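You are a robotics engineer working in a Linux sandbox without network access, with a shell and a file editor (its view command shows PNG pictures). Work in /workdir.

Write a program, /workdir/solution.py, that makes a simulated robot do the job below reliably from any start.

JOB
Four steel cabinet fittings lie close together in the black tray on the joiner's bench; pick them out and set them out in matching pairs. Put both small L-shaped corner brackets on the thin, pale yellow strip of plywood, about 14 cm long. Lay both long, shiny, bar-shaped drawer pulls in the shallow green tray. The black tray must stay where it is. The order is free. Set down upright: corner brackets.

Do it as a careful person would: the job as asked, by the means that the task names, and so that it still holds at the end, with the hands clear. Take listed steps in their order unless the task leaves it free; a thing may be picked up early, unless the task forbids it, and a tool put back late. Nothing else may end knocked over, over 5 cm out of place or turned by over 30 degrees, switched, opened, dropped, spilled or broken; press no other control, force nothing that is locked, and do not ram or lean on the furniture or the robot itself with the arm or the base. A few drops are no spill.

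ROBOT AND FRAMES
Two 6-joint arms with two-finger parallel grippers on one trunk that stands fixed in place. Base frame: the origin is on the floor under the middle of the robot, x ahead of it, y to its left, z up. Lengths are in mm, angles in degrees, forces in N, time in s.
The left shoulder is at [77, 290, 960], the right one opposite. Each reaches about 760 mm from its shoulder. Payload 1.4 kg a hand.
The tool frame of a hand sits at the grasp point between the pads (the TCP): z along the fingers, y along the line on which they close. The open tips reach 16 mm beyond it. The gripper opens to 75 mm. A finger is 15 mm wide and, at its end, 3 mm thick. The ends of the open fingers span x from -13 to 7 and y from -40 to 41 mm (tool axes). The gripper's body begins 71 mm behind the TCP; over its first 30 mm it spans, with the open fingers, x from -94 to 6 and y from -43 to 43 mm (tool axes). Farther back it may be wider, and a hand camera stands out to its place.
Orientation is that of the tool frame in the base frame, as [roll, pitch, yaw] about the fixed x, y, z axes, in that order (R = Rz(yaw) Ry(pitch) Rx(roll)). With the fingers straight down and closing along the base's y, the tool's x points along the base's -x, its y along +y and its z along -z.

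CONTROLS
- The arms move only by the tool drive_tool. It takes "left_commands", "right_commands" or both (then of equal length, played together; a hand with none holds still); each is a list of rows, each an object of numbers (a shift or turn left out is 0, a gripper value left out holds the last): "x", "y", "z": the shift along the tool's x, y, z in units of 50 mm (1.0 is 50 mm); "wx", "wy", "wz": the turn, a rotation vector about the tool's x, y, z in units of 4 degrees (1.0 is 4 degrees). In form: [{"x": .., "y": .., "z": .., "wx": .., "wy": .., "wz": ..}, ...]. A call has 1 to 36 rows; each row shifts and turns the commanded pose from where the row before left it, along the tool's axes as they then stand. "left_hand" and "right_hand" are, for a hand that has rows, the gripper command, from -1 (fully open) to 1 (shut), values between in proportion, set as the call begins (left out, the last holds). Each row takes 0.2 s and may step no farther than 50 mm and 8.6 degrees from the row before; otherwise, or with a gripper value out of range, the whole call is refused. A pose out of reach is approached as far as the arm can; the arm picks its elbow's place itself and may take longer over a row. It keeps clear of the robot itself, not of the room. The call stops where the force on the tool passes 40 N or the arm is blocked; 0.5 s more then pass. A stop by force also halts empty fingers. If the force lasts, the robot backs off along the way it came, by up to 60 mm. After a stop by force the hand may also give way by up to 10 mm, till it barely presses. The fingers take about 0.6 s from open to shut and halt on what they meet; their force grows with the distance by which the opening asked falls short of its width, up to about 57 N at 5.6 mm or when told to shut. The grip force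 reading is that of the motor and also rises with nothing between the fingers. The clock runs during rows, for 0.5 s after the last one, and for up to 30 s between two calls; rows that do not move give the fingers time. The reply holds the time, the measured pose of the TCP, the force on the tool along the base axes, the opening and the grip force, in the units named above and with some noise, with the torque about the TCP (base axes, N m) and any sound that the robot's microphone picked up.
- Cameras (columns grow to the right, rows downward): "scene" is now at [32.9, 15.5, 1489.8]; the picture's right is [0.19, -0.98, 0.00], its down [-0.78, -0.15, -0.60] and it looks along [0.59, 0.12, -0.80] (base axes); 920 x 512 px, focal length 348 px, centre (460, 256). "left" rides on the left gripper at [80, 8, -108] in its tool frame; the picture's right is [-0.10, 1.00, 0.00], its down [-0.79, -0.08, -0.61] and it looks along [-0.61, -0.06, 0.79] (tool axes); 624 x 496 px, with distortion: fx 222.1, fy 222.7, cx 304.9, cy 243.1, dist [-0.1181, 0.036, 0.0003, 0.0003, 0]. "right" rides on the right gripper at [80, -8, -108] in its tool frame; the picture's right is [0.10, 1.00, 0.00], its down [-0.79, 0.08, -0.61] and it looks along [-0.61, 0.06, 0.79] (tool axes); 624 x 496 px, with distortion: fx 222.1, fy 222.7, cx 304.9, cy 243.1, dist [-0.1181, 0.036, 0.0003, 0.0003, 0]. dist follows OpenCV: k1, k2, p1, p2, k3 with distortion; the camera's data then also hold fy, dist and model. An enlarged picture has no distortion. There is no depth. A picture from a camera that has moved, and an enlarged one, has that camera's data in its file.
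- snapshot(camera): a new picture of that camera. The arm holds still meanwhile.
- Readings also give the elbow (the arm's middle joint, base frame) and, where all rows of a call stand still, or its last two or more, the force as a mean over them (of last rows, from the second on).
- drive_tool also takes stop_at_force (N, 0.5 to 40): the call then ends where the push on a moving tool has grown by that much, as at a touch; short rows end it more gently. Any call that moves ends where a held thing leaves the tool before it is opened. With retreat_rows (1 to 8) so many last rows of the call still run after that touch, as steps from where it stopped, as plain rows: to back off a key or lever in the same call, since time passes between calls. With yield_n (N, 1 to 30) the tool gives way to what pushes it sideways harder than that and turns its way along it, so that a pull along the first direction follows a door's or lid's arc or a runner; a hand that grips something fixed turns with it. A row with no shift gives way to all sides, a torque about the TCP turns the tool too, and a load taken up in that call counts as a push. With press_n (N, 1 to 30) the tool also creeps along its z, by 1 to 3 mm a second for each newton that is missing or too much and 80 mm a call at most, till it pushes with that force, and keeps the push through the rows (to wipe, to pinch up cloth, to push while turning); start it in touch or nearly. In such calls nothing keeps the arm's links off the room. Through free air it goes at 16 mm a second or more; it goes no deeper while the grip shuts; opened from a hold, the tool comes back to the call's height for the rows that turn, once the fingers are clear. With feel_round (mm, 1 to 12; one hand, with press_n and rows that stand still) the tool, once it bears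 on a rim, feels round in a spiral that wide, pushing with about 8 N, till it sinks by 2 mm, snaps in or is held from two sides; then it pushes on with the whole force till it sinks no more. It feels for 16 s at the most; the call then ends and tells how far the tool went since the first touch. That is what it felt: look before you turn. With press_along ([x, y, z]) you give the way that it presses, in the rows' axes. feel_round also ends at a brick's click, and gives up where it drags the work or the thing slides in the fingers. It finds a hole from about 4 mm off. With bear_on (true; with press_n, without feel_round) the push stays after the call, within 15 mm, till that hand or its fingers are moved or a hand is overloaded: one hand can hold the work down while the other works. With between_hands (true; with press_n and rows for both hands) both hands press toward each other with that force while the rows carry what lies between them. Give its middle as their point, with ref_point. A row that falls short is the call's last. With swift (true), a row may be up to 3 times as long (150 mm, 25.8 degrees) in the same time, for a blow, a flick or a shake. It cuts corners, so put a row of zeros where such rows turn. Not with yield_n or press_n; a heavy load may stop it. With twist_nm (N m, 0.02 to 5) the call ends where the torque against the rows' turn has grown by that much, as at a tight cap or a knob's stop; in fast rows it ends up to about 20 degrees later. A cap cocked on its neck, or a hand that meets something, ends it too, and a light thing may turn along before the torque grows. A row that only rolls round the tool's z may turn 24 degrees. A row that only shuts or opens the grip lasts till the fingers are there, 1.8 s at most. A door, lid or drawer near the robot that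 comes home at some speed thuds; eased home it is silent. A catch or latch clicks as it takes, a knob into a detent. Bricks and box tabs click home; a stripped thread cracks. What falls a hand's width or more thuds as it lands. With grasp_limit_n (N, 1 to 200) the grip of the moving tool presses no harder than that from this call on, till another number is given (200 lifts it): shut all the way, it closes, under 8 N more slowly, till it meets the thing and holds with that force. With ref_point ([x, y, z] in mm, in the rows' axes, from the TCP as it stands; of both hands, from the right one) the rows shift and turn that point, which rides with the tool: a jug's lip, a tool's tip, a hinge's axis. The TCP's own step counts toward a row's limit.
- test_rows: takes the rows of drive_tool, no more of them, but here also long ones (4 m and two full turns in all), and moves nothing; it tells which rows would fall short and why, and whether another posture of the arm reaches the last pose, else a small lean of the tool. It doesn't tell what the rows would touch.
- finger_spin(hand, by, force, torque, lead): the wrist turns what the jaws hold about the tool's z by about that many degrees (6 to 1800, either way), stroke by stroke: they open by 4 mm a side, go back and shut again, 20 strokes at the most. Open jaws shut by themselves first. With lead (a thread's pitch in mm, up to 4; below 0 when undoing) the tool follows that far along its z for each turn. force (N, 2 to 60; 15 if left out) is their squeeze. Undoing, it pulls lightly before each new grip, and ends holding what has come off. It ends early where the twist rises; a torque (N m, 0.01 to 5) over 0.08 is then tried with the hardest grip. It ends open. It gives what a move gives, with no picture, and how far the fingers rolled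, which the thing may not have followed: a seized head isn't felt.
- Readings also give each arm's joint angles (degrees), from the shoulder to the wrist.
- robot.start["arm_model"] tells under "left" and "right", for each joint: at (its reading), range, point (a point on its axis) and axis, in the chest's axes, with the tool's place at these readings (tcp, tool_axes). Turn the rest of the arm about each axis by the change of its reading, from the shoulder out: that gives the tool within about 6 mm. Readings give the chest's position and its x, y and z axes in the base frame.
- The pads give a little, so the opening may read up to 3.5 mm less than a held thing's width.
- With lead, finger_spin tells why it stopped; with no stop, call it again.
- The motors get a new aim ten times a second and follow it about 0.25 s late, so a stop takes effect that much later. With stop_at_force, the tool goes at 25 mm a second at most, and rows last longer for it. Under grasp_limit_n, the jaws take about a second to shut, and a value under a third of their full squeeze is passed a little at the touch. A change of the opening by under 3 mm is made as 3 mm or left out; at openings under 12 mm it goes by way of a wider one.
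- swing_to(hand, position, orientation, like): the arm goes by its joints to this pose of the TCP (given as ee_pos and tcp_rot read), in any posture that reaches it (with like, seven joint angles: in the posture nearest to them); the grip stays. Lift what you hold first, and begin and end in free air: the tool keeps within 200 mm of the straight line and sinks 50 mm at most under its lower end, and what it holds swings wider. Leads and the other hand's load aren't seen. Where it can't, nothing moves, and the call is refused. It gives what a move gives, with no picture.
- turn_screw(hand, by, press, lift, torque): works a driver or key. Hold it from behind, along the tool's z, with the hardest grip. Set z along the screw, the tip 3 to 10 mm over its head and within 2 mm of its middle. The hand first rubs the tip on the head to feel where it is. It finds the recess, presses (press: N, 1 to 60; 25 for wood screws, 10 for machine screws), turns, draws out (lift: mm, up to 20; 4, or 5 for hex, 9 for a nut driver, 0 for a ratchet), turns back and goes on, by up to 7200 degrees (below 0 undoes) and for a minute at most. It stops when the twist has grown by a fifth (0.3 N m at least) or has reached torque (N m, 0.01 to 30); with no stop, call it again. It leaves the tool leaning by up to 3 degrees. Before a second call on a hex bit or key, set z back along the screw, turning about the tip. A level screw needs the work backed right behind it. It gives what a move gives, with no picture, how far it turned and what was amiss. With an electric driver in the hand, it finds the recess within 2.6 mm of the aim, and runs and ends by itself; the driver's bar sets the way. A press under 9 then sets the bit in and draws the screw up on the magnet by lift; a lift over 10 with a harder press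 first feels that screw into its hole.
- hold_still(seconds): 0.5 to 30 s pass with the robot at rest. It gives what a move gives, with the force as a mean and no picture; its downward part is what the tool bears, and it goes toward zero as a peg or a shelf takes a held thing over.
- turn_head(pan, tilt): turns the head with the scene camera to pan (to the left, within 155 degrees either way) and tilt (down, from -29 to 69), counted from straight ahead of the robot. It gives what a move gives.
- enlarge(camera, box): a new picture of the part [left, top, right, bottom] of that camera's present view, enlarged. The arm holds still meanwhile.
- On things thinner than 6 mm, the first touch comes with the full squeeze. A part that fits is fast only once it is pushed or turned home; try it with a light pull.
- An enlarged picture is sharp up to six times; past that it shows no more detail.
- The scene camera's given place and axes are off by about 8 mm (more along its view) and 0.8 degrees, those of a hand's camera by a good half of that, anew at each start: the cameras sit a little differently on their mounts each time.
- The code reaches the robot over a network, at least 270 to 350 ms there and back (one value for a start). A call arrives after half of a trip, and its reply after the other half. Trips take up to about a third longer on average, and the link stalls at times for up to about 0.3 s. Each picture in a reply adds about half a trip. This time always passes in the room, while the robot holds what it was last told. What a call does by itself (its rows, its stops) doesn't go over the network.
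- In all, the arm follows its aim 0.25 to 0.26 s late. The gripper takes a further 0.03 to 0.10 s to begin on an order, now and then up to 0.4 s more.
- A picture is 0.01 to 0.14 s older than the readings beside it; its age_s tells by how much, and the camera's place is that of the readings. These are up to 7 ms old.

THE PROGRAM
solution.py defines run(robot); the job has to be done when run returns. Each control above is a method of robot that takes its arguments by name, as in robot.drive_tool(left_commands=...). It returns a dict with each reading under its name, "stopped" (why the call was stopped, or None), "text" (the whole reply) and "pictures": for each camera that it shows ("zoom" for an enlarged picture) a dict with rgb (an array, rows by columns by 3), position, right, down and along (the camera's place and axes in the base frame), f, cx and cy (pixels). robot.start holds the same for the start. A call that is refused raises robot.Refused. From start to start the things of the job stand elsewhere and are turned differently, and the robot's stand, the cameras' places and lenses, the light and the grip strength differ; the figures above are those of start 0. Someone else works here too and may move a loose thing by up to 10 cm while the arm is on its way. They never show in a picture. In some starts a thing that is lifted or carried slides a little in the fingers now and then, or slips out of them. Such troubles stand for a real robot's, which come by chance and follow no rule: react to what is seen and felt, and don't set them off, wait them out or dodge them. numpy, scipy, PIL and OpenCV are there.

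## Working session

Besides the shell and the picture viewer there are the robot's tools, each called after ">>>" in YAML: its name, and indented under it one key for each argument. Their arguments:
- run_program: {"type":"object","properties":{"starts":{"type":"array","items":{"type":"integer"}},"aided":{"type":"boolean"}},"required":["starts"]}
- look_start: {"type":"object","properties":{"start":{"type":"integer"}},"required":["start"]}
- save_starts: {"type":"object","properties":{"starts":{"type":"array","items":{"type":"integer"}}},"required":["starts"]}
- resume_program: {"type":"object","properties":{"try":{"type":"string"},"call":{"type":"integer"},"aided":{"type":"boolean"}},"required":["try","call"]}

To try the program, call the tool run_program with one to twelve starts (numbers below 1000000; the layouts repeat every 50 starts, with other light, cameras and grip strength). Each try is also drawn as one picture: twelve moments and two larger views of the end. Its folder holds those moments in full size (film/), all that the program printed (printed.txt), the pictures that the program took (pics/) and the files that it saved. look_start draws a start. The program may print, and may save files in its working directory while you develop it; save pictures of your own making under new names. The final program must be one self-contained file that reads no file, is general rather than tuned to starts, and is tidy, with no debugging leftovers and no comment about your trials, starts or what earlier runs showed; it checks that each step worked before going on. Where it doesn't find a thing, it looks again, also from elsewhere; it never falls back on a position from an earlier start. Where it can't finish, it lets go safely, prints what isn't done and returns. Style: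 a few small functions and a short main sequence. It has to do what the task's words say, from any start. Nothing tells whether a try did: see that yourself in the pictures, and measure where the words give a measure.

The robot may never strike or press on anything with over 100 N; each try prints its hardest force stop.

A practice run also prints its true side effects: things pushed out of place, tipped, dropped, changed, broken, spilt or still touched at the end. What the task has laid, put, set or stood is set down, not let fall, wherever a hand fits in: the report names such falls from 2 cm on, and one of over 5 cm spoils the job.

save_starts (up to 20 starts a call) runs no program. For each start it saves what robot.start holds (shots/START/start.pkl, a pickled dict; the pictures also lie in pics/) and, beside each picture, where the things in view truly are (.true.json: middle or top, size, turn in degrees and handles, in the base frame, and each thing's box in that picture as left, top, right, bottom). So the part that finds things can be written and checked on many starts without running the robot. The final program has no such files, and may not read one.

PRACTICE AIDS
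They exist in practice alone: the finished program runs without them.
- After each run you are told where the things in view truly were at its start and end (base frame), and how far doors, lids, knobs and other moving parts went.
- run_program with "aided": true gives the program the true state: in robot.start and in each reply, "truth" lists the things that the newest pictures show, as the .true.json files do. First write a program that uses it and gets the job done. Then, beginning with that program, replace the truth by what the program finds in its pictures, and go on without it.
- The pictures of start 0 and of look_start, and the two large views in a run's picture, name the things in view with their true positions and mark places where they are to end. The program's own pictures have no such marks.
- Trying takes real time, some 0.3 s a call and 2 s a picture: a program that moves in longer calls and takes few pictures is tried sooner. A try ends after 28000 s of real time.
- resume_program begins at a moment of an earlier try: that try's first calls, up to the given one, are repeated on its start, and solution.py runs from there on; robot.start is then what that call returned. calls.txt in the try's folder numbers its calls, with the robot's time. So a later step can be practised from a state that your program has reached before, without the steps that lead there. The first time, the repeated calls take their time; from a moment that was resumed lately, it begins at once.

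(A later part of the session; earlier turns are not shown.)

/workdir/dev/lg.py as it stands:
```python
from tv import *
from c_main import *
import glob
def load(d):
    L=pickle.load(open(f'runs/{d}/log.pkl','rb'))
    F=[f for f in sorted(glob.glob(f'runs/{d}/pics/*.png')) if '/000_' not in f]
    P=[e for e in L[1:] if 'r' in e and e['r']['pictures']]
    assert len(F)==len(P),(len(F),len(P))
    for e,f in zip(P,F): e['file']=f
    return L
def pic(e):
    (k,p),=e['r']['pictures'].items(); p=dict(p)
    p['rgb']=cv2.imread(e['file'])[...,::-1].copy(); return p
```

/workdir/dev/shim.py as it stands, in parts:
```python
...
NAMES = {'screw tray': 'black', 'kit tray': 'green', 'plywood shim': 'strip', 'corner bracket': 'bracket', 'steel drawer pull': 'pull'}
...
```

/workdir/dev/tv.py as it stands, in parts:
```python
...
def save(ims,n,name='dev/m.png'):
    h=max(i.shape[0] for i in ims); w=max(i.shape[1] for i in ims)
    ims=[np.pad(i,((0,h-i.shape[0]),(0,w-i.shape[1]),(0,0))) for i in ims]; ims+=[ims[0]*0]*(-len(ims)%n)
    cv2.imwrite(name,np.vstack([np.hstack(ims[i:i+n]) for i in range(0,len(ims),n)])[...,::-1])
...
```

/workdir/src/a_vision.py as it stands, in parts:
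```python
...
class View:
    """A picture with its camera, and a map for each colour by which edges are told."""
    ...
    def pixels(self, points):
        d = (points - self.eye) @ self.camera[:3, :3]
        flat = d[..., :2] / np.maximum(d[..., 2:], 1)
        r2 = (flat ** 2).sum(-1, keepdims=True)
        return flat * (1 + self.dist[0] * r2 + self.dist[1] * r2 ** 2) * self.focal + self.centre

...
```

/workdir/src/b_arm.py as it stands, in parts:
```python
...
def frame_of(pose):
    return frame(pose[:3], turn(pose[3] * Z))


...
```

```bash
cd /workdir && cat dev/edg.py && cat dev/shim.py && cat dev/build.py
```

```text
from bench import *
from itertools import combinations
import os
P=dict(lo=30,hi=60,base=.5,sheen=0,wall=1); P.update(eval('dict(%s)'%os.environ.get('P','')))
BOXES.update({k:np.array(b,float) for k,b in {
 'lying bracket': [((-20, -1.5, 0), (20, 1.5, 32)), ((17, 1.5, 0), (20, 38.5, 32))],
 'upturned pull': [((-60, -5.5, 0), (60, 5.5, 10.3)), ((-49, -4.5, 10.3), (-40, 4.5, 34)), ((40, -4.5, 10.3), (49, 4.5, 34))],
 'standing pull': [((-60, -5.5, 23.7), (60, 5.5, 34)), ((-49, -4.5, 0), (-40, 4.5, 23.7)), ((40, -4.5, 0), (49, 4.5, 23.7))]}.items()})
def contours(kind, eye):
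    for box in BOXES[kind]:
        if 'pull' in kind:
            middle, half = box.mean(0), (box[1] - box[0]) / 2
            along = half * (half == half.max())
            across = np.cross(along, middle - eye)
            across *= half.min() / np.linalg.norm(across)
            ring = middle + [along + across, along - across, -along - across, -along + across]
            yield from zip(ring, np.roll(ring, 1, 0))
        else:
            yield from ((a, b) for a, b in combinations(np.array(list(product(*box.T))), 2) if (a != b).sum() == 1 and abs(a - b).max() > 9)
def cpoints(thing, eye, others, spacing):
    near=to_local(thing.pose,eye); rows=[]
    for a,b in contours(thing.kind,near):
        L=np.linalg.norm(b-a); n=int(L/spacing)+1; c=np.cross(b-a,a-near); c/=np.linalg.norm(c)
        rows+=[[*(a+(b-a)*(i+.5)/n),*c,L/n] for i in range(n)]
    rows=np.array(rows)
    for o in others+([thing] if 'bracket' in thing.kind else []):
        rows=rows[~hidden(to_world(thing.pose,rows[:,:3]),eye,o)]
    return rows
def edge_maps(view, known):
    v=view.rgb; du,dv=(cv2.Sobel(v,-1,*d) for d in((1,0),(0,1)))
    k=(du**2+dv**2).argmax(2)[...,None]; du,dv=(np.take_along_axis(d,k,2)[...,0] for d in(du,dv))
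    edge=cv2.Canny(du.astype(np.int16),dv.astype(np.int16),P['lo'],P['hi'],L2gradient=True)>0
    for t in known:
        for box in corners(t.kind):
            if t.kind=='strip': continue
            if t.kind in COLOUR:
                if not P['wall']: continue
                box=box.copy(); box[:,2]=np.maximum(box[:,2],box[:,2].max()-2)
            edge[silhouette(view,t.pose,box+1*np.sign(box-box.mean(0)))]=0
    way=np.arctan2(dv,du)*12/np.pi; edge[:8]=edge[-8:]=edge[:,:8]=edge[:,-8:]=0
    return np.array([cv2.distanceTransform((~(edge&(abs((way-k+6)%12-6)<1))).astype(np.uint8),cv2.DIST_L2,5) for k in range(12)]),edge
def floor_at(thing,holders): return BENCH+FLOOR[holder_of(thing,holders) or 'bench']
def cands(view,D,kind,holder,holders,known,area,count=8):
    def scorer(pose,spacing):
        rows=cpoints(Thing(kind,pose),view.eye,holders+known if spacing<10 else [],spacing)
        if not len(rows): return lambda poses,grain: np.zeros(len(poses))
        a,b=(view.pixels(to_world(pose,rows[:,:3]+d*rows[:,3:6])) for d in(0,1)); n=b-a
        layer=np.round(np.arctan2(n[:,1],n[:,0])*12/np.pi).astype(int)%12; scale=np.hypot(*n.T)
        def score(poses,grain):
            uv=view.pixels(to_world(poses[:,None],rows[:,:3])).round().astype(int)
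            d=D[layer,uv[...,1].clip(0,D.shape[1]-1),uv[...,0].clip(0,D.shape[2]-1)]
            return (1/(1+(d/scale/grain)**2)-P['base'])@rows[:,6]
        score.total=rows[:,6].sum()
        return score
    def polished(pose):
        pose=pose.copy(); pose[2]=floor_at(Thing(kind,pose),holders)
        for scatter,grains in((3,(3,2,2)),(1,(1.5,1,1))):
            pose=evolve(scorer(pose,4),pose+RANDOM.normal(size=(200,4))*scatter*(1,1,0,1.5),np.array([.3,.3,0,.3]),grains,200)
        s=scorer(pose,2); return s(pose[None],1.2)[0],Thing(kind,pose),getattr(s,'total',0)
    poses,scores=[],[]
    for yaw in range(0,360,10):
        g=grid(np.r_[holder.pose[:2]-area,holder.pose[:2]+area],4,yaw)+[0,0,4,0]
        poses.append(g); scores.append(scorer(g.mean(0),12)(g,3))
    return list(map(polished,peaks(np.hstack(scores),np.vstack(poses),10,count)))
def work(s):
    # each true fitting in turn is left out of the known ones and searched for
    holders=[Thing(*v['holder']) for v in s['views']]; V=[view_of(v) for v in s['views']]; out=[]
    n,F,T,rest=RES[s['name']]; known=[Thing(f[0],f[5]) for f in F if f[3]<6]
    strays=[t for t in s['truth'] if not any(k.kind==t[0] and np.linalg.norm(middle(k)-t[1])<6 for k in known)]
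    for sort in {t[0] for t in strays}:
        C=[]
        for v,h in zip(V,holders):
            D,edge=edge_maps(v,holders+known)
            for kind in BOXES:
                if kind.endswith(sort): C+=[(*c,v,h.kind) for c in cands(v,D,kind,h,holders,known,np.array([125,135]))]
        C.sort(key=lambda c:-c[0]); t=[t for t in strays if t[0]==sort][0]
        err=lambda c:np.linalg.norm(middle(c[1])-t[1]); b=C[0]; w=next(c for c in C if err(c)>12)
        r=min(C,key=lambda c:(err(c)>7,-c[0]))
        txt='%s t%d best %s/%s %.0f of %.0f e%.0f | right %.0f | wrong %s %.0f of %.0f e%.0f'%(n,t[3],b[1].kind,b[4],b[0],b[2],err(b),r[0] if err(r)<=7 else -999,w[1].kind,w[0],w[2],err(w))
        v=b[3]; im=v.rgb.astype(np.uint8).copy(); im[edge_maps(v,holders+known)[1]]=(0,0,255)
        for u in v.pixels(to_world(b[1].pose,cpoints(b[1],v.eye,holders+known,2)[:,:3])): cv2.circle(im,tuple(u.round().astype(int).tolist()),1,(255,0,0),-1)
        u=v.pixels(middle(b[1])).astype(int); x,y=np.clip(u-150,0,[620,212]); out.append((txt,im[y:y+300,x:x+300]))
    return out
RES={r[0]:r for r in pickle.load(open('dev/res.pkl','rb'))}
if __name__=='__main__':
    names=sys.argv[1].split(); t0=time.time()
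    R=sum(Pool(2).map(work,[s for s in S if s['name'][4:] in names],1),[])
    print('\n'.join(r[0] for r in R),time.time()-t0); save([cv2.resize(r[1],None,fx=.8,fy=.8) for r in R],6)
# ---- dev shim
import pickle, traceback, time as _time
LOG = []
TRUTH = {}
NAMES = {'screw tray': 'black', 'kit tray': 'green', 'plywood shim': 'strip', 'corner bracket': 'bracket', 'steel drawer pull': 'pull'}
def _true_things(tr):
    out = []
    for t in tr:
        k = NAMES.get(t['name'])
        if not k: continue
        c = np.array(t.get('centre', t.get('top')), float); yaw = t['yaw']
        if k in COLOUR:
            if not any(o.kind == k for o in out): out.append(Thing(k, np.array([c[0], c[1], 800, yaw])))
        elif k == 'pull': out.append(Thing(k, np.r_[c + turn(yaw * Z) @ [0, -11.5, -5], yaw]))
        else: out.append(Thing(k, np.r_[c + turn(yaw * Z) @ [-18.5, 0, -20], yaw - 90]))
    return out
class Spy:
    def __init__(s, robot):
        s.robot, s.start, s.Refused, s.n = robot, robot.start, robot.Refused, 0
        s.keep('start', {}, robot.start)
    def keep(s, name, kw, r):
        q = dict(r); q['pictures'] = {k: {a: b for a, b in p.items() if a != 'rgb'} for k, p in r.get('pictures', {}).items()}
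        LOG.append(dict(call=name, kw=kw, r=q, n=s.n)); s.n += 1
        if r.get('truth') and q['pictures']:
            TRUTH['now'] = _true_things(r['truth'])
            TRUTH.update({t.kind: t for t in TRUTH['now'] if t.kind in COLOUR})
            if name == 'enlarge' and kw['camera'] == 'scene' and kw['box'][2] - kw['box'][0] > 250: TRUTH['scene'] = TRUTH['now']
    def __getattr__(s, name):
        def call(**kw):
            r = getattr(s.robot, name)(**kw); s.keep(name, kw, r); return r
        return call
def note(tag, arm, pose, snap=True):
    e = arm.pose - pose
    LOG.append(dict(call='note', tag=tag, side=arm.side, pose=arm.pose, goal=pose, fix=arm.fix, lens=arm.lens))
    if VERBOSE > 1: print(' ', tag, e[:3, 3].round(1), 'w', arm.opening, 'F', arm.reply[arm.side + '_contact_force'], 'e', arm.reply[arm.side + '_joint angles'][3], arm.reply['stopped'] or '')
    if SNAPS and snap: arm.robot.snapshot(camera=arm.side)
_look = Arm.look
def _spy_look(self, things, focus):
    before = self.pose; sh = _look(self, things, focus)
    LOG.append(dict(call='look', side=self.side, things=[tuple(t) for t in things], focus=focus, before=before, after=self.pose, fix=self.fix, lens=self.lens, shares=sh))
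    if VERBOSE > 2: print('  look', (self.pose - before)[:3, 3].round(1), sh.round(2))
    return sh
Arm.look = _spy_look
_survey = survey
def survey(*a):
    th = _survey(*a); LOG.append(dict(call='survey', things=[tuple(t) for t in th])); return th
_ff = find_fittings
def find_fittings(view, holder, known, kinds):
    F = _ff(view, holder, known, kinds)
    if LOG[-1]['call'] == 'enlarge': LOG.append(dict(call='close', camera=view.camera, holder=tuple(holder), known=[tuple(t) for t in known], kinds=list(kinds), found=[(tuple(f), SCORES[id(f)][0]) for f in F]))
    return F
if FAULT:
    # opens the fingers once in mid-carry, to test the recovery. FAULT 1: any, 2: a bracket, 3: a pull
    _set_down, _count = set_down, Counter()
    def set_down(arm, things, places):
        fit, hold = arm.load, arm.hold; _count[fit.kind] += 1
        rng = np.random.default_rng(int(abs(sum(arm.robot.start['left_ee_pos'])) * 10))
        kind = {1: rng.choice(['bracket', 'pull']), 2: 'bracket', 3: 'pull'}[FAULT]
        if fit.kind == kind and _count[kind] == rng.integers(1, 3):
            _, (pose,) = best_places(arm, fit.kind, hold[None], places, things)
            share = rng.uniform(.2, 1); a = arm.pose; pose = raised(pose, a[2, 3] + 5 - pose[2, 3])
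            mid = frame(a[:3, 3] + share * (pose - a)[:3, 3], turn(share * Rotation.from_matrix(pose[:3, :3] @ a[:3, :3].T).as_rotvec(degrees=True)) @ a[:3, :3])
            arm.move(mid, 25); print('[dropped at %.2f]' % share, end=' ')
            try: arm.command(rows_between(mid, raised(mid, 0) @ frame(mid[:3, :3].T @ (pose - a)[:3, 3] * 45 / np.linalg.norm((pose - a)[:3, 3])), 25), **{arm.side + '_hand': float(1 - (THICKNESS[kind] + 10) / 37.5)})
            finally: arm.grip(0)
        return _set_down(arm, things, places)
_run = run
def run(robot):
    t0 = _time.process_time()
    try: _run(Spy(robot))
    except Exception: print(traceback.format_exc()[-900:])
    finally:
        pickle.dump(LOG, open('log.pkl', 'wb')); print('cpu %.0f s' % (_time.process_time() - t0))
import sys,glob
opts=dict(VERBOSE=1,SNAPS=0,FAULT=0); opts.update({a.split('=')[0]:int(a.split('=')[1]) for a in sys.argv[1:] if '=' in a})
final='final' in sys.argv
out=''
for f in sorted(glob.glob('/workdir/src/*.py')):
    L=[l for l in open(f) if not (l.rstrip().endswith('# DEV') and (final or l.startswith('from ')))]
    out+=('\n\n' if out else '')+''.join(L).strip('\n')+'\n'
if not final: out+='\n'+''.join(f'{k} = {v}\n' for k,v in opts.items())+open('/workdir/dev/shim.py').read()
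open('/workdir/solution.py','w').write(out); compile(out,'solution.py','exec'); print(out.count('\n'),'lines')
```

```bash
cd /workdir && cp -r src src_v3 && python3 dev/build.py final && grep -n "DEV\|note(\|SCORES\|REST\b\|FITS" solution.py | head; python3 -m pyflakes solution.py 2>/dev/null | head
```

```text
882 lines
```

>>> run_program:
  starts: [390853,492854,911631,259550,400253,571174,107927,602820,262442,14751]

```text
start 390853: the program ran to its end; ended at 367 s after 180 calls; force stops 0; side effects: none; picture: runs/015_start390853/film.png
truly, at the start (base frame, mm): corner bracket middle [496.0, 7.0, 824.0], turned 0.0 degrees; plywood shim middle [446.0, -83.0, 804.0], turned -176.0 degrees; corner bracket middle [556.0, 7.0, 824.0], turned 0.0 degrees; steel drawer pull middle [530.0, 40.0, 809.0], turned 0.0 degrees; kit tray top [499.0, 173.0, 804.0], turned -177.0 degrees; steel drawer pull middle [535.0, 74.0, 809.0], turned 0.0 degrees; kit tray middle [499.0, 173.0, 815.0], turned -177.0 degrees; screw tray middle [540.0, 40.0, 822.0], turned 0.0 degrees; ash caul middle [610.0, 300.0, 817.0], turned -5.0 degrees
truly, at the end (base frame, mm): corner bracket middle [414.0, -84.0, 828.0], turned 4.0 degrees; plywood shim middle [446.0, -83.0, 804.0], turned -176.0 degrees; corner bracket middle [478.0, -83.0, 828.0], turned 4.0 degrees; steel drawer pull middle [507.0, 156.0, 809.0], turned 3.0 degrees; kit tray top [499.0, 173.0, 804.0], turned -177.0 degrees; steel drawer pull middle [499.0, 201.0, 809.0], turned 3.0 degrees; kit tray middle [499.0, 173.0, 815.0], turned -177.0 degrees; ash caul middle [610.0, 300.0, 817.0], turned -5.0 degrees; mitred rail middle [654.0, -563.0, 822.0], turned 33.0 degrees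; bed slat middle [694.0, 470.0, 848.0], turned -4.0 degrees; bed slat middle [705.0, 420.0, 820.0], turned -4.0 degrees

start 492854: the program ran to its end; ended at 381 s after 191 calls; force stops 0; side effects: none; picture: runs/015_start492854/film.png
truly, at the start (base frame, mm): corner bracket middle [446.0, 57.0, 824.0], turned 0.0 degrees; plywood shim middle [413.0, -72.0, 804.0], turned 159.0 degrees; corner bracket middle [506.0, 57.0, 824.0], turned 0.0 degrees; steel drawer pull middle [480.0, 90.0, 809.0], turned 0.0 degrees; kit tray top [494.0, 238.0, 804.0], turned 0.0 degrees; steel drawer pull middle [485.0, 124.0, 809.0], turned 0.0 degrees; kit tray middle [494.0, 238.0, 815.0], turned 0.0 degrees; screw tray middle [490.0, 90.0, 822.0], turned 0.0 degrees; ash caul middle [560.0, 350.0, 817.0], turned -5.0 degrees
truly, at the end (base frame, mm): corner bracket middle [382.0, -61.0, 828.0], turned -22.0 degrees; plywood shim middle [413.0, -72.0, 804.0], turned 159.0 degrees; corner bracket middle [445.0, -89.0, 828.0], turned -21.0 degrees; steel drawer pull middle [494.0, 266.0, 809.0], turned 0.0 degrees; kit tray top [494.0, 238.0, 804.0], turned 0.0 degrees; steel drawer pull middle [496.0, 222.0, 809.0], turned 0.0 degrees; kit tray middle [494.0, 238.0, 815.0], turned 0.0 degrees; ash caul middle [560.0, 350.0, 817.0], turned -5.0 degrees; mitred rail middle [604.0, -513.0, 822.0], turned 33.0 degrees; bed slat middle [644.0, 520.0, 848.0], turned -4.0 degrees; screw tray middle [490.0, 91.0, 822.0], turned 0.0 degrees; bed slat middle [655.0, 470.0, 820.0], turned -4.0 degrees; bed slat middle [657.0, 538.0, 820.0], turned -4.0 degrees; bed slat middle [670.0, 570.0, 864.0], turned -4.0 degrees

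start 911631: the program ran to its end; ended at 391 s after 190 calls; force stops 0; side effects: none; picture: runs/015_start911631/film.png
truly, at the start (base frame, mm): corner bracket middle [546.0, 57.0, 824.0], turned 0.0 degrees; plywood shim middle [492.0, -74.0, 804.0], turned -118.0 degrees; corner bracket middle [606.0, 57.0, 824.0], turned 0.0 degrees; steel drawer pull middle [580.0, 90.0, 809.0], turned 0.0 degrees; kit tray top [590.0, 220.0, 804.0], turned 0.0 degrees; steel drawer pull middle [585.0, 124.0, 809.0], turned 0.0 degrees; screw tray middle [590.0, 90.0, 822.0], turned 0.0 degrees; kit tray middle [590.0, 220.0, 815.0], turned 0.0 degrees
truly, at the end (base frame, mm): corner bracket middle [510.0, -47.0, 828.0], turned 62.0 degrees; plywood shim middle [492.0, -74.0, 804.0], turned -118.0 degrees; corner bracket middle [476.0, -106.0, 828.0], turned 63.0 degrees; steel drawer pull middle [592.0, 204.0, 809.0], turned 0.0 degrees; kit tray top [590.0, 220.0, 804.0], turned 0.0 degrees; steel drawer pull middle [589.0, 246.0, 809.0], turned 0.0 degrees; kit tray middle [590.0, 220.0, 815.0], turned 0.0 degrees; ash caul middle [660.0, 350.0, 817.0], turned -5.0 degrees

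start 259550: the program ran to its end; ended at 386 s after 185 calls; force stops 0; side effects: none; picture: runs/015_start259550/film.png
truly, at the start (base frame, mm): corner bracket middle [546.0, 7.0, 824.0], turned 0.0 degrees; plywood shim middle [570.0, -186.0, 804.0], turned 133.0 degrees; corner bracket middle [606.0, 7.0, 824.0], turned 0.0 degrees; steel drawer pull middle [580.0, 40.0, 809.0], turned 0.0 degrees; kit tray top [590.0, 170.0, 804.0], turned 0.0 degrees; steel drawer pull middle [585.0, 74.0, 809.0], turned 0.0 degrees; kit tray middle [590.0, 170.0, 815.0], turned 0.0 degrees; screw tray middle [590.0, 40.0, 822.0], turned 0.0 degrees; ash caul middle [660.0, 300.0, 817.0], turned -5.0 degrees
truly, at the end (base frame, mm): corner bracket middle [548.0, -162.0, 828.0], turned -47.0 degrees; plywood shim middle [570.0, -186.0, 804.0], turned 133.0 degrees; corner bracket middle [598.0, -208.0, 828.0], turned -47.0 degrees; steel drawer pull middle [591.0, 155.0, 809.0], turned 0.0 degrees; kit tray top [590.0, 170.0, 804.0], turned 0.0 degrees; steel drawer pull middle [591.0, 199.0, 809.0], turned 0.0 degrees; kit tray middle [590.0, 170.0, 815.0], turned 0.0 degrees; ash caul middle [660.0, 300.0, 817.0], turned -5.0 degrees

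start 400253: the program ran to its end; ended at 371 s after 183 calls; force stops 0; side effects: none; picture: runs/015_start400253/film.png
truly, at the start (base frame, mm): corner bracket middle [496.0, 7.0, 824.0], turned 0.0 degrees; plywood shim middle [446.0, -83.0, 804.0], turned -176.0 degrees; corner bracket middle [556.0, 7.0, 824.0], turned 0.0 degrees; steel drawer pull middle [530.0, 40.0, 809.0], turned 0.0 degrees; kit tray top [499.0, 173.0, 804.0], turned -177.0 degrees; steel drawer pull middle [535.0, 74.0, 809.0], turned 0.0 degrees; kit tray middle [499.0, 173.0, 815.0], turned -177.0 degrees; screw tray middle [540.0, 40.0, 822.0], turned 0.0 degrees; ash caul middle [610.0, 300.0, 817.0], turned -5.0 degrees
truly, at the end (base frame, mm): corner bracket middle [414.0, -86.0, 828.0], turned 5.0 degrees; plywood shim middle [446.0, -83.0, 804.0], turned -176.0 degrees; corner bracket middle [480.0, -80.0, 828.0], turned 5.0 degrees; steel drawer pull middle [502.0, 157.0, 809.0], turned 4.0 degrees; kit tray top [499.0, 173.0, 804.0], turned -177.0 degrees; steel drawer pull middle [497.0, 202.0, 809.0], turned 4.0 degrees; kit tray middle [499.0, 173.0, 815.0], turned -177.0 degrees; ash caul middle [610.0, 300.0, 817.0], turned -5.0 degrees; mitred rail middle [654.0, -563.0, 822.0], turned 33.0 degrees; bed slat middle [694.0, 470.0, 848.0], turned -4.0 degrees; bed slat middle [705.0, 420.0, 820.0], turned -4.0 degrees

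start 571174: the program ran to its end; ended at 358 s after 181 calls; force stops 0; side effects: none; picture: runs/015_start571174/film.png
truly, at the start (base frame, mm): corner bracket middle [496.0, 7.0, 824.0], turned 0.0 degrees; plywood shim middle [557.0, -157.0, 804.0], turned -138.0 degrees; corner bracket middle [556.0, 7.0, 824.0], turned 0.0 degrees; steel drawer pull middle [530.0, 40.0, 809.0], turned 0.0 degrees; kit tray top [540.0, 170.0, 804.0], turned 0.0 degrees; steel drawer pull middle [535.0, 74.0, 809.0], turned 0.0 degrees; kit tray middle [540.0, 170.0, 815.0], turned 0.0 degrees; screw tray middle [540.0, 40.0, 822.0], turned 0.0 degrees; ash caul middle [610.0, 300.0, 817.0], turned -5.0 degrees
truly, at the end (base frame, mm): corner bracket middle [531.0, -182.0, 828.0], turned -48.0 degrees; plywood shim middle [557.0, -157.0, 804.0], turned -138.0 degrees; corner bracket middle [582.0, -137.0, 828.0], turned -47.0 degrees; steel drawer pull middle [540.0, 154.0, 809.0], turned 0.0 degrees; kit tray top [540.0, 170.0, 804.0], turned 0.0 degrees; steel drawer pull middle [540.0, 196.0, 809.0], turned -1.0 degrees; ash caul middle [610.0, 300.0, 817.0], turned -5.0 degrees; kit tray middle [540.0, 170.0, 815.0], turned 0.0 degrees; mitred rail middle [654.0, -563.0, 822.0], turned 33.0 degrees; bed slat middle [694.0, 470.0, 848.0], turned -4.0 degrees; bed slat middle [705.0, 420.0, 820.0], turned -4.0 degrees

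start 107927: the program ran to its end; ended at 360 s after 180 calls; force stops 0; side effects: none; picture: runs/015_start107927/film.png
truly, at the start (base frame, mm): corner bracket middle [446.0, -43.0, 824.0], turned 0.0 degrees; plywood shim middle [449.0, -218.0, 804.0], turned -173.0 degrees; corner bracket middle [506.0, -43.0, 824.0], turned 0.0 degrees; steel drawer pull middle [480.0, -10.0, 809.0], turned 0.0 degrees; kit tray top [497.0, 117.0, 804.0], turned 178.0 degrees; steel drawer pull middle [485.0, 24.0, 809.0], turned 0.0 degrees; kit tray middle [497.0, 117.0, 815.0], turned 178.0 degrees; screw tray middle [490.0, -10.0, 822.0], turned 0.0 degrees; ash caul middle [560.0, 250.0, 817.0], turned -5.0 degrees
truly, at the end (base frame, mm): corner bracket middle [414.0, -221.0, 828.0], turned -83.0 degrees; plywood shim middle [449.0, -218.0, 804.0], turned -173.0 degrees; corner bracket middle [486.0, -213.0, 828.0], turned -82.0 degrees; steel drawer pull middle [499.0, 143.0, 809.0], turned -3.0 degrees; kit tray top [497.0, 117.0, 804.0], turned 178.0 degrees; steel drawer pull middle [497.0, 102.0, 809.0], turned -3.0 degrees; ash caul middle [560.0, 250.0, 817.0], turned -5.0 degrees; bed slat middle [644.0, 420.0, 848.0], turned -4.0 degrees; kit tray middle [497.0, 117.0, 815.0], turned 178.0 degrees; bed slat middle [655.0, 370.0, 820.0], turned -4.0 degrees; bed slat middle [670.0, 470.0, 864.0], turned -4.0 degrees; bed slat middle [657.0, 438.0, 820.0], turned -4.0 degrees; bed slat middle [654.0, 538.0, 864.0], turned -4.0 degrees; mitred rail middle [604.0, -613.0, 822.0], turned 33.0 degrees; bed slat middle [644.0, 556.0, 848.0], turned -4.0 degrees; bed slat middle [655.0, 588.0, 880.0], turned -4.0 degrees

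start 602820: the program ran to its end; ended at 374 s after 184 calls; force stops 0; side effects: none; picture: runs/015_start602820/film.png
truly, at the start (base frame, mm): corner bracket middle [446.0, 57.0, 824.0], turned 0.0 degrees; plywood shim middle [526.0, -136.0, 804.0], turned 61.0 degrees; corner bracket middle [506.0, 57.0, 824.0], turned 0.0 degrees; steel drawer pull middle [480.0, 90.0, 809.0], turned 0.0 degrees; kit tray top [490.0, 220.0, 804.0], turned 0.0 degrees; steel drawer pull middle [485.0, 124.0, 809.0], turned 0.0 degrees; kit tray middle [490.0, 220.0, 815.0], turned 0.0 degrees; screw tray middle [490.0, 90.0, 822.0], turned 0.0 degrees; ash caul middle [560.0, 350.0, 817.0], turned -5.0 degrees
truly, at the end (base frame, mm): corner bracket middle [512.0, -163.0, 828.0], turned -119.0 degrees; plywood shim middle [526.0, -136.0, 804.0], turned 61.0 degrees; corner bracket middle [545.0, -111.0, 828.0], turned 57.0 degrees; steel drawer pull middle [491.0, 249.0, 809.0], turned 0.0 degrees; kit tray top [490.0, 220.0, 804.0], turned 0.0 degrees; steel drawer pull middle [492.0, 204.0, 809.0], turned 0.0 degrees; ash caul middle [560.0, 350.0, 817.0], turned -5.0 degrees; kit tray middle [490.0, 220.0, 815.0], turned 0.0 degrees; mitred rail middle [604.0, -513.0, 822.0], turned 33.0 degrees; bed slat middle [644.0, 520.0, 848.0], turned -4.0 degrees; bed slat middle [655.0, 470.0, 820.0], turned -4.0 degrees; screw tray middle [490.0, 90.0, 822.0], turned 0.0 degrees; bed slat middle [657.0, 538.0, 820.0], turned -4.0 degrees; bed slat middle [670.0, 570.0, 864.0], turned -4.0 degrees; bed slat middle [654.0, 638.0, 864.0], turned -4.0 degrees

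start 262442: the program ran to its end; ended at 375 s after 185 calls; force stops 0; side effects: none; picture: runs/015_start262442/film.png
truly, at the start (base frame, mm): corner bracket middle [496.0, -43.0, 824.0], turned 0.0 degrees; plywood shim middle [554.0, -157.0, 804.0], turned 116.0 degrees; corner bracket middle [556.0, -43.0, 824.0], turned 0.0 degrees; steel drawer pull middle [530.0, -10.0, 809.0], turned 0.0 degrees; kit tray top [540.0, 120.0, 804.0], turned 0.0 degrees; steel drawer pull middle [535.0, 24.0, 809.0], turned 0.0 degrees; kit tray middle [540.0, 120.0, 815.0], turned 0.0 degrees; screw tray middle [540.0, -10.0, 822.0], turned 0.0 degrees; ash caul middle [610.0, 250.0, 817.0], turned -5.0 degrees
truly, at the end (base frame, mm): corner bracket middle [538.0, -130.0, 828.0], turned -64.0 degrees; plywood shim middle [554.0, -157.0, 804.0], turned 116.0 degrees; corner bracket middle [569.0, -188.0, 828.0], turned -64.0 degrees; steel drawer pull middle [540.0, 148.0, 809.0], turned 0.0 degrees; kit tray top [540.0, 120.0, 804.0], turned 0.0 degrees; steel drawer pull middle [542.0, 103.0, 809.0], turned 0.0 degrees; ash caul middle [610.0, 250.0, 817.0], turned -5.0 degrees; kit tray middle [540.0, 120.0, 815.0], turned 0.0 degrees; bed slat middle [694.0, 420.0, 848.0], turned -4.0 degrees; bed slat middle [705.0, 370.0, 820.0], turned -4.0 degrees; mitred rail middle [654.0, -613.0, 822.0], turned 33.0 degrees; bed slat middle [707.0, 438.0, 820.0], turned -4.0 degrees; bed slat middle [720.0, 470.0, 864.0], turned -4.0 degrees

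start 14751: the program ran to its end; ended at 369 s after 181 calls; force stops 0; side effects: none; picture: runs/015_start14751/film.png
truly, at the start (base frame, mm): corner bracket middle [496.0, -43.0, 824.0], turned 0.0 degrees; plywood shim middle [520.0, -243.0, 804.0], turned -151.0 degrees; corner bracket middle [556.0, -43.0, 824.0], turned 0.0 degrees; steel drawer pull middle [530.0, -10.0, 809.0], turned 0.0 degrees; kit tray top [540.0, 120.0, 804.0], turned 0.0 degrees; steel drawer pull middle [535.0, 24.0, 809.0], turned 0.0 degrees; kit tray middle [540.0, 120.0, 815.0], turned 0.0 degrees; screw tray middle [540.0, -10.0, 822.0], turned 0.0 degrees; ash caul middle [610.0, 250.0, 817.0], turned -5.0 degrees
truly, at the end (base frame, mm): corner bracket middle [488.0, -254.0, 828.0], turned -151.0 degrees; plywood shim middle [520.0, -243.0, 804.0], turned -151.0 degrees; corner bracket middle [546.0, -230.0, 828.0], turned -61.0 degrees; steel drawer pull middle [539.0, 104.0, 809.0], turned 0.0 degrees; kit tray top [540.0, 119.0, 804.0], turned 0.0 degrees; steel drawer pull middle [541.0, 145.0, 809.0], turned -1.0 degrees; ash caul middle [610.0, 250.0, 817.0], turned -5.0 degrees; kit tray middle [540.0, 119.0, 815.0], turned 0.0 degrees; bed slat middle [694.0, 420.0, 848.0], turned -4.0 degrees; mitred rail middle [654.0, -613.0, 822.0], turned 33.0 degrees; bed slat middle [705.0, 370.0, 820.0], turned -4.0 degrees; bed slat middle [720.0, 470.0, 864.0], turned -4.0 degrees; bed slat middle [707.0, 438.0, 820.0], turned -4.0 degrees
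```

```bash
cd /workdir && cp solution.py final_v3.py && for d in runs/015_*; do echo "$d: $(cat $d/printed.txt 2>/dev/null | tr '\n' ' ')"; done; cat dev/bench.py dev/mkset.py dev/names.txt dev/base.py
```

```text
runs/015_start107927: 
runs/015_start14751: 
runs/015_start259550: 
runs/015_start262442: 
runs/015_start390853: 
runs/015_start400253: 
runs/015_start492854: 
runs/015_start571174: 
runs/015_start602820: 
runs/015_start911631: 
from lg import *
import a_vision as A
from multiprocessing import Pool
S=pickle.load(open('dev/set.pkl','rb'))
def picture(v): p=dict(v['pic']); p['rgb']=cv2.imread(v['file'])[...,::-1].copy(); return p
def view_of(v): w=View(picture(v)); w.camera=v['camera']; return w
def middle(f): c=BOXES[f.kind]; return to_world(f.pose,(c.min((0,1))+c.max((0,1)))/2)
def judge(s,F):
    """found vs true"""
    T=list(s['truth']); out=[]
    for f in F:
        c=[t for t in T if t[0]==f.kind.split()[-1]]
        t=min(c,key=lambda t:np.linalg.norm(t[1]-middle(f))) if c else None
        e=np.linalg.norm(t[1]-middle(f)) if t else 99
        if e<25: T=[u for u in T if u is not t]
        out.append((f,e,t))
    return out,T
def work(s):
    wanted=list(FITTINGS); F=[]; where=[]; A.REST.clear()
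    for v in s['views']:
        for f in A.find_fittings(view_of(v),Thing(*v['holder']),F,wanted): wanted.remove(f.kind); F.append(f); where.append(v['holder'][0])
    out,T=judge(s,F)
    return s['name'],[(f.kind,w,A.SCORES[id(f)][0],e,t and t[3],f.pose) for (f,e,t),w in zip(out,where)],T,list(A.REST)
if __name__=='__main__':
    R=Pool(2).map(work,[s for s in S if eval(sys.argv[1] if len(sys.argv)>1 else '1',dict(n=s['name'],k=int(s['name'].split(':')[1])))],4)
    pickle.dump(R,open('dev/res.pkl','wb')); good={}
    for n,F,T,rest in R:
        for k,w,a,e,t,_ in F:
            if e<6: good.setdefault((k,w),[]).append(a)
        bad=['%s/%s a%.0f e%.0f t%s'%(k[:3],w,a,e,t) for k,w,a,e,t,_ in F if e>=6]; miss=['MISS %s %s t%d'%(t[0][:3],t[1].round().astype(int).tolist(),t[3]) for t in T]
        if bad or miss: print(n,*bad,*miss)
    for k,a in good.items(): print(k,len(a),np.sort(a)[:8].round(),np.median(a).round())
# gathers the close views of all surveys with the true fittings (moved into the map's frame)
from lg import *
import os
S=[]
for d in sorted(glob.glob('runs/01[2-9]*')+glob.glob('runs/0[2-9]*')):
    d=os.path.basename(d)
    if not os.path.exists(f'runs/{d}/log.pkl'): continue
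    L=load(d); views=[]; k=0; seen=[]
    if 'truth' not in L[0]['r']: continue
    for i,e in enumerate(L):
        if e['call']=='turn_head': views=[]; T=None
        if e['call']=='enlarge' and e['kw']['camera']=='scene' and not views and T is None: T=e['r']['truth']
        if e['call']=='close' and e['holder'][0]!='bench':
            (_,p),=L[i-1]['r']['pictures'].items(); views.append(dict(file=L[i-1]['file'],pic=p,camera=e['camera'],holder=e['holder'][:2]))
        if e['call']=='survey':
            H={NAMES[t['name']]:np.array(t['centre']) for t in T if NAMES.get(t['name']) in COLOUR and 'centre' in t}
            if not views or not H: print('skip',d,k,len(views),len(T)); k+=1; continue
            off=np.mean([v['holder'][1][:2]-H[v['holder'][0]][:2] for v in views if v['holder'][0] in H],0)
            tr=[(NAMES[t['name']],np.array(t['centre'])+[*off,0],t['yaw'],t['tilt']) for t in T if NAMES.get(t['name']) in GOAL and 'centre' in t]
            key=sorted((t['centre'],t['tilt']) for t in T if NAMES.get(t['name']) in GOAL and 'centre' in t)
            if seen.count(key)<3: S.append(dict(name=f'{d[:3]}_{d[9:]}:{k}',views=views,truth=tr))
            seen.append(key); k+=1
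pickle.dump(S,open('dev/set.pkl','wb')); print(len(S))
155536:0 155536:4 264109:4 348820:2 570031:4 617702:3 902743:4 778820:1 119705:2 262150:2 31414:4 489240:3 55372:2 55372:4 55372:6 556787:3 814651:0 882168:4 882168:5 945662:3 990181:1 990181:2
import numpy as np, pickle
from scipy.spatial.transform import Rotation as Rot

DOWN = np.diag([-1., 1., -1.])
LOG = []
def rz(d): return Rot.from_euler('z', d, degrees=True).as_matrix()
def ry(d): return Rot.from_euler('y', d, degrees=True).as_matrix()
def eul(a): return Rot.from_euler('xyz', a, degrees=True).as_matrix()
def pose(r, h):
    return np.array(r[h+'_ee_pos'], float), eul(r[h+'_tcp_rot'])
def rows(p0, R0, p1, R1, step=40., turn=7., n=None):
    rv = Rot.from_matrix(R0.T @ R1).as_rotvec(degrees=True)
    n = n or int(max(1, np.ceil(np.linalg.norm(p1-p0)/step), np.ceil(np.linalg.norm(rv)/turn)))
    out = []
    for i in range(n):
        R = R0 @ Rot.from_rotvec(rv*i/n, degrees=True).as_matrix()
        d = R.T @ (p1-p0)/n/50
        out.append(dict(zip(('x','y','z','wx','wy','wz'), map(float, [*d, *(rv/n/4)]))))
    return out
class Bot:
    def __init__(s, robot):
        s.robot = robot; s.r = robot.start
        s.cmd = {h: pose(s.r, h) for h in ('left', 'right')}
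    def log(s, tag, r):
        LOG.append((tag, r)); return r
    def go(s, h, p, R, tail=1, step=40., **kw):
        p = np.array(p, float)
        r = s.r = s.robot.drive_tool(**{h+'_commands': rows(*s.cmd[h], p, R, step)+[{}]*tail}, **kw)
        s.cmd[h] = (p, R)
        s.log('go', r)
        q, Q = pose(r, h)
        print(h, p.round(1), 'err', (q-p).round(1), Rot.from_matrix(Q@R.T).as_rotvec(degrees=True).round(1), 'F', r[h+'_contact_force'], r[h+'_joint angles'], r[h+'_grip_width'], r['time'], r['stopped'], [l for l in r['text'].split('\n') if 'reach' in l])
        return r
    def snap(s, cam):
        return s.log('snap '+cam, s.robot.snapshot(camera=cam))
    def zoom(s, cam, box):
        return s.log('zoom '+cam, s.robot.enlarge(camera=cam, box=[int(b) for b in box]))
    def done(s):
        pickle.dump(LOG, open('log.pkl', 'wb'))
def proj(P, c):
    d = np.array(c)-P['position']
    return P['cx']+P['f']*(d@P['right'])/(d@P['along']), P['cy']+P['f']*(d@P['down'])/(d@P['along'])
def truth(r, name):
    return [t for t in r['truth'] if t['name'] == name and 'centre' in t]
```

View /workdir/runs/015_start14751/film.png

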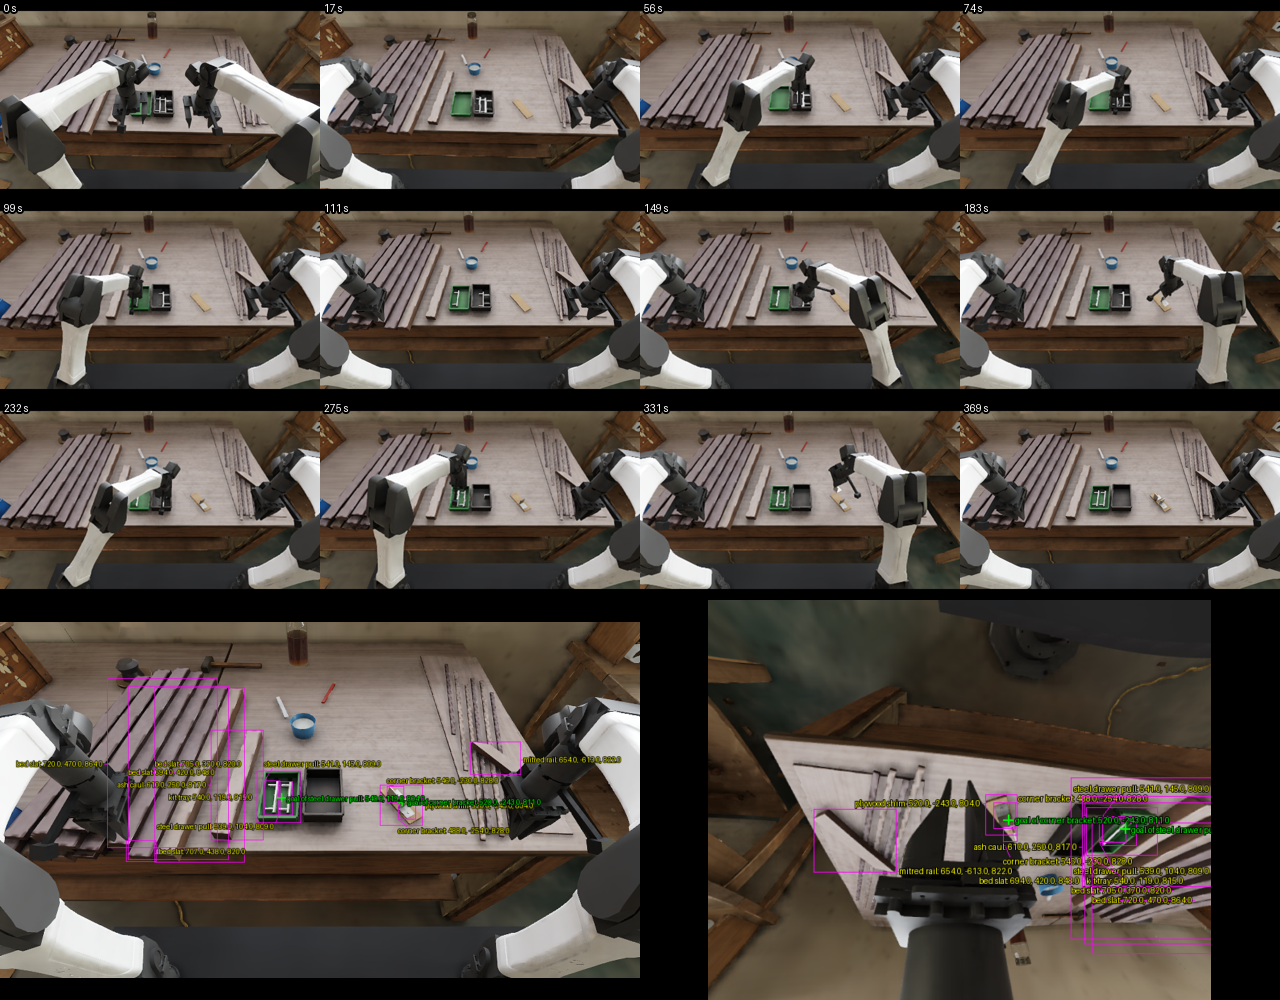

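```bash
cd /workdir && cat dev/lg.py dev/ev.py dev/sv.py && ls runs | sed 's/_start.*//' | uniq -c && python3 dev/ev.py 013_start778820 b | head -40
```

```text
from tv import *
from c_main import *
import glob
def load(d):
    L=pickle.load(open(f'runs/{d}/log.pkl','rb'))
    F=[f for f in sorted(glob.glob(f'runs/{d}/pics/*.png')) if '/000_' not in f]
    P=[e for e in L[1:] if 'r' in e and e['r']['pictures']]
    assert len(F)==len(P),(len(F),len(P))
    for e,f in zip(P,F): e['file']=f
    return L
def pic(e):
    (k,p),=e['r']['pictures'].items(); p=dict(p)
    p['rgb']=cv2.imread(e['file'])[...,::-1].copy(); return p
# events of a run with the true fittings: RUN [last call]
from lg import *
TT=lambda r:' '.join(NAMES[t['name']][:3]+'%d,%d,%d/%d/%d'%(*t['centre'],t['yaw'],t['tilt']) for t in sorted(r.get('truth',[]),key=lambda t:t['name']) if NAMES.get(t['name']) in GOAL and 'centre' in t and t['name'].split()[-1].startswith(K))
L=load(sys.argv[1]); last=None; K=sys.argv[2] if len(sys.argv)>2 else ''
for e in L:
    if 'r' in e and e['r'].get('truth'): last=e
    if len(sys.argv)>3 and last['n']>int(sys.argv[3]): break
    if e['call']=='note' and e['tag'] not in('down','lifted'): print(last['n'],e['tag'],last['r'].get(e['side']+'_grip_width'),TT(last['r']))
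    if e['call']=='survey': print(last['n'],'SURVEY',[(k[:6],p.round(0).astype(int).tolist()) for k,p in e['things'][3:] if (k=='pull' or 'post' in k)==(K=='p') or not K])
# shows the close views of given surveys with what was found: RUN:survey:holder
from lg import *
ims=[]
for a in sys.argv[1:]:
    d,k,j=a.split(':'); L=load(d); S=[i for i,e in enumerate(L) if e['call']=='survey']; k=int(k)
    i=[i for i in range(S[k-1] if k else 0,S[k]) if L[i]['call']=='close' and L[i]['holder'][0]==j][-1]; e=L[i]
    p=pic(L[i-1]); v=View(p); v.camera=e['camera']; h=Thing(*e['holder']); F=[Thing(*f) for f,_ in e['found']]
    print(a,'holder',h.pose.round(1),[(f[0],to_local(h.pose,f[1][:3])[:2].round(1).tolist(),round((f[1][3]-h.pose[3])%360),round(s)) for f,s in e['found']])
    ev=((sheen(v,h)+1)*100).astype(np.uint8); uv=v.pixels(h.pose[:3]+[0,0,20]).astype(int); x0=max(uv[0]-250,0)
    ims+=[cv2.resize(x[:,x0:x0+500],None,fx=.7,fy=.7) for x in (draw(p,v,F+[h][:h.kind!='bench']),np.dstack([ev]*3))]
save(ims,4)
      1 004
      1 005
      1 006
      8 007
      1 008
      1 009
      8 010
     12 011
      8 012
     12 013
     12 014
     10 015
20 SURVEY [('bracke', [495, 63, 804, 271]), ('bracke', [435, 61, 804, 271])]
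31 shut 2.1 bra446,57,824/0/0 bra505,57,824/-1/0
45 SURVEY [('bracke', [437, 58, 804, 271]), ('bracke', [507, -29, 800, 215])]
59 shut 10.1 bra446,57,824/0/0 bra513,-48,820/-146/90
72 placed 10.1 bra446,57,824/0/0 bra513,-48,820/-146/90
73 opened 22.0 bra446,57,824/0/0 bra513,-48,820/-146/90
86 SURVEY [('bracke', [437, 59, 804, 270]), ('bracke', [507, -29, 800, 215])]
100 shut 0.0 bra446,57,824/0/0 bra513,-48,820/-146/90
114 SURVEY [('bracke', [437, 62, 804, 270]), ('bracke', [508, -26, 800, 216])]
128 shut 2.1 bra446,57,824/0/1 bra513,-48,820/-146/90
145 placed 2.1 bra512,-166,830/-118/8 bra513,-48,820/-146/90
146 opened 14.1 bra513,-166,828/-115/0 bra513,-48,820/-146/90
159 SURVEY [('bracke', [530, -144, 808, 155]), ('bracke', [506, -26, 800, 215])]
172 shut 10.1 bra513,-166,828/-115/0 bra513,-48,820/-146/90
186 placed 10.1 bra513,-166,828/-115/0 bra513,-48,820/-146/90
187 opened 22.0 bra513,-166,828/-115/0 bra513,-48,820/-146/90
200 SURVEY [('bracke', [529, -142, 808, 155]), ('bracke', [505, -24, 800, 214])]
212 shut 0.0 bra513,-166,828/-115/0 bra513,-48,820/-146/90
226 SURVEY [('bracke', [529, -146, 808, 155]), ('bracke', [505, -27, 800, 214])]
238 shut 0.0 bra513,-166,828/-115/0 bra513,-48,820/-146/90
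252 SURVEY [('bracke', [529, -146, 808, 155]), ('bracke', [506, -28, 800, 213])]
263 shut 0.0 bra513,-166,828/-115/0 bra513,-48,820/-146/90
277 SURVEY [('bracke', [529, -144, 808, 155]), ('bracke', [505, -26, 800, 215])]
288 shut 0.0 bra513,-166,828/-115/0 bra513,-48,820/-146/90
302 SURVEY [('bracke', [529, -144, 808, 155]), ('bracke', [505, -25, 800, 214])]
313 shut 0.0 bra513,-166,828/-115/0 bra513,-48,820/-146/90
327 SURVEY [('bracke', [528, -146, 808, 155]), ('bracke', [504, -28, 800, 215])]
339 shut 0.0 bra513,-166,828/-115/0 bra513,-48,820/-146/90
353 SURVEY [('bracke', [530, -144, 808, 155]), ('bracke', [506, -26, 800, 215])]
365 shut 0.0 bra513,-166,828/-115/0 bra513,-48,820/-146/90
```

```bash
cd /workdir && cat > dev/held.py <<'E'
# hand camera pictures of a held bracket, flat leg rectified
from lg import *
import os
def samples(pat):
    for d in sorted(glob.glob('runs/'+pat)):
        d=os.path.basename(d)
        if not os.path.exists(f'runs/{d}/log.pkl'): continue
        L=load(d); look=None
        for i,e in enumerate(L):
            if e['call']=='look': look=(i,e)
            if e['call']=='note' and e['tag']=='placed':
                j,k=look; r=[x for x in L[:i] if x['call']=='drive_tool'][-1]['r']
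                if not 1<r[e['side']+'_grip_width']<4: continue
                hold=np.linalg.inv(frame_of(k['focus']))@e['goal']
                T=[t for t in L[j-1]['r'].get('truth',[]) if NAMES.get(t['name'])=='bracket' and 'centre' in t]
                t=max(T,key=lambda t:t['centre'][2]) if T else None
                v=View(pic(L[j-1])); v.camera=hold@k['lens']
                yield d,v,t,hold
def flat(v,s=4,m=8):
    y,x=np.mgrid[-m:40+m:1/s,-16-m:16+m:1/s]
    return cv2.remap(v.rgb,v.pixels(np.dstack([x,y,3+0*x])).astype(np.float32),None,cv2.INTER_LINEAR)
if __name__=='__main__':
    ims=[]
    for d,v,t,hold in samples(sys.argv[1]):
        im=flat(v,2.5).astype(np.uint8); cv2.putText(im,str(t and round(t['tilt'])),(2,12),0,.45,(255,0,0)); ims.append(im)
        if len(ims)==1: cv2.imwrite('dev/n.png',v.rgb[...,::-1])
    save(ims[:50],10)
E
python3 dev/held.py '01[34]*'
```

```text
[ WARN:0@0.322] global loadsave.cpp:1063 imwrite_ Unsupported depth image for selected encoder is fallbacked to CV_8U.
```

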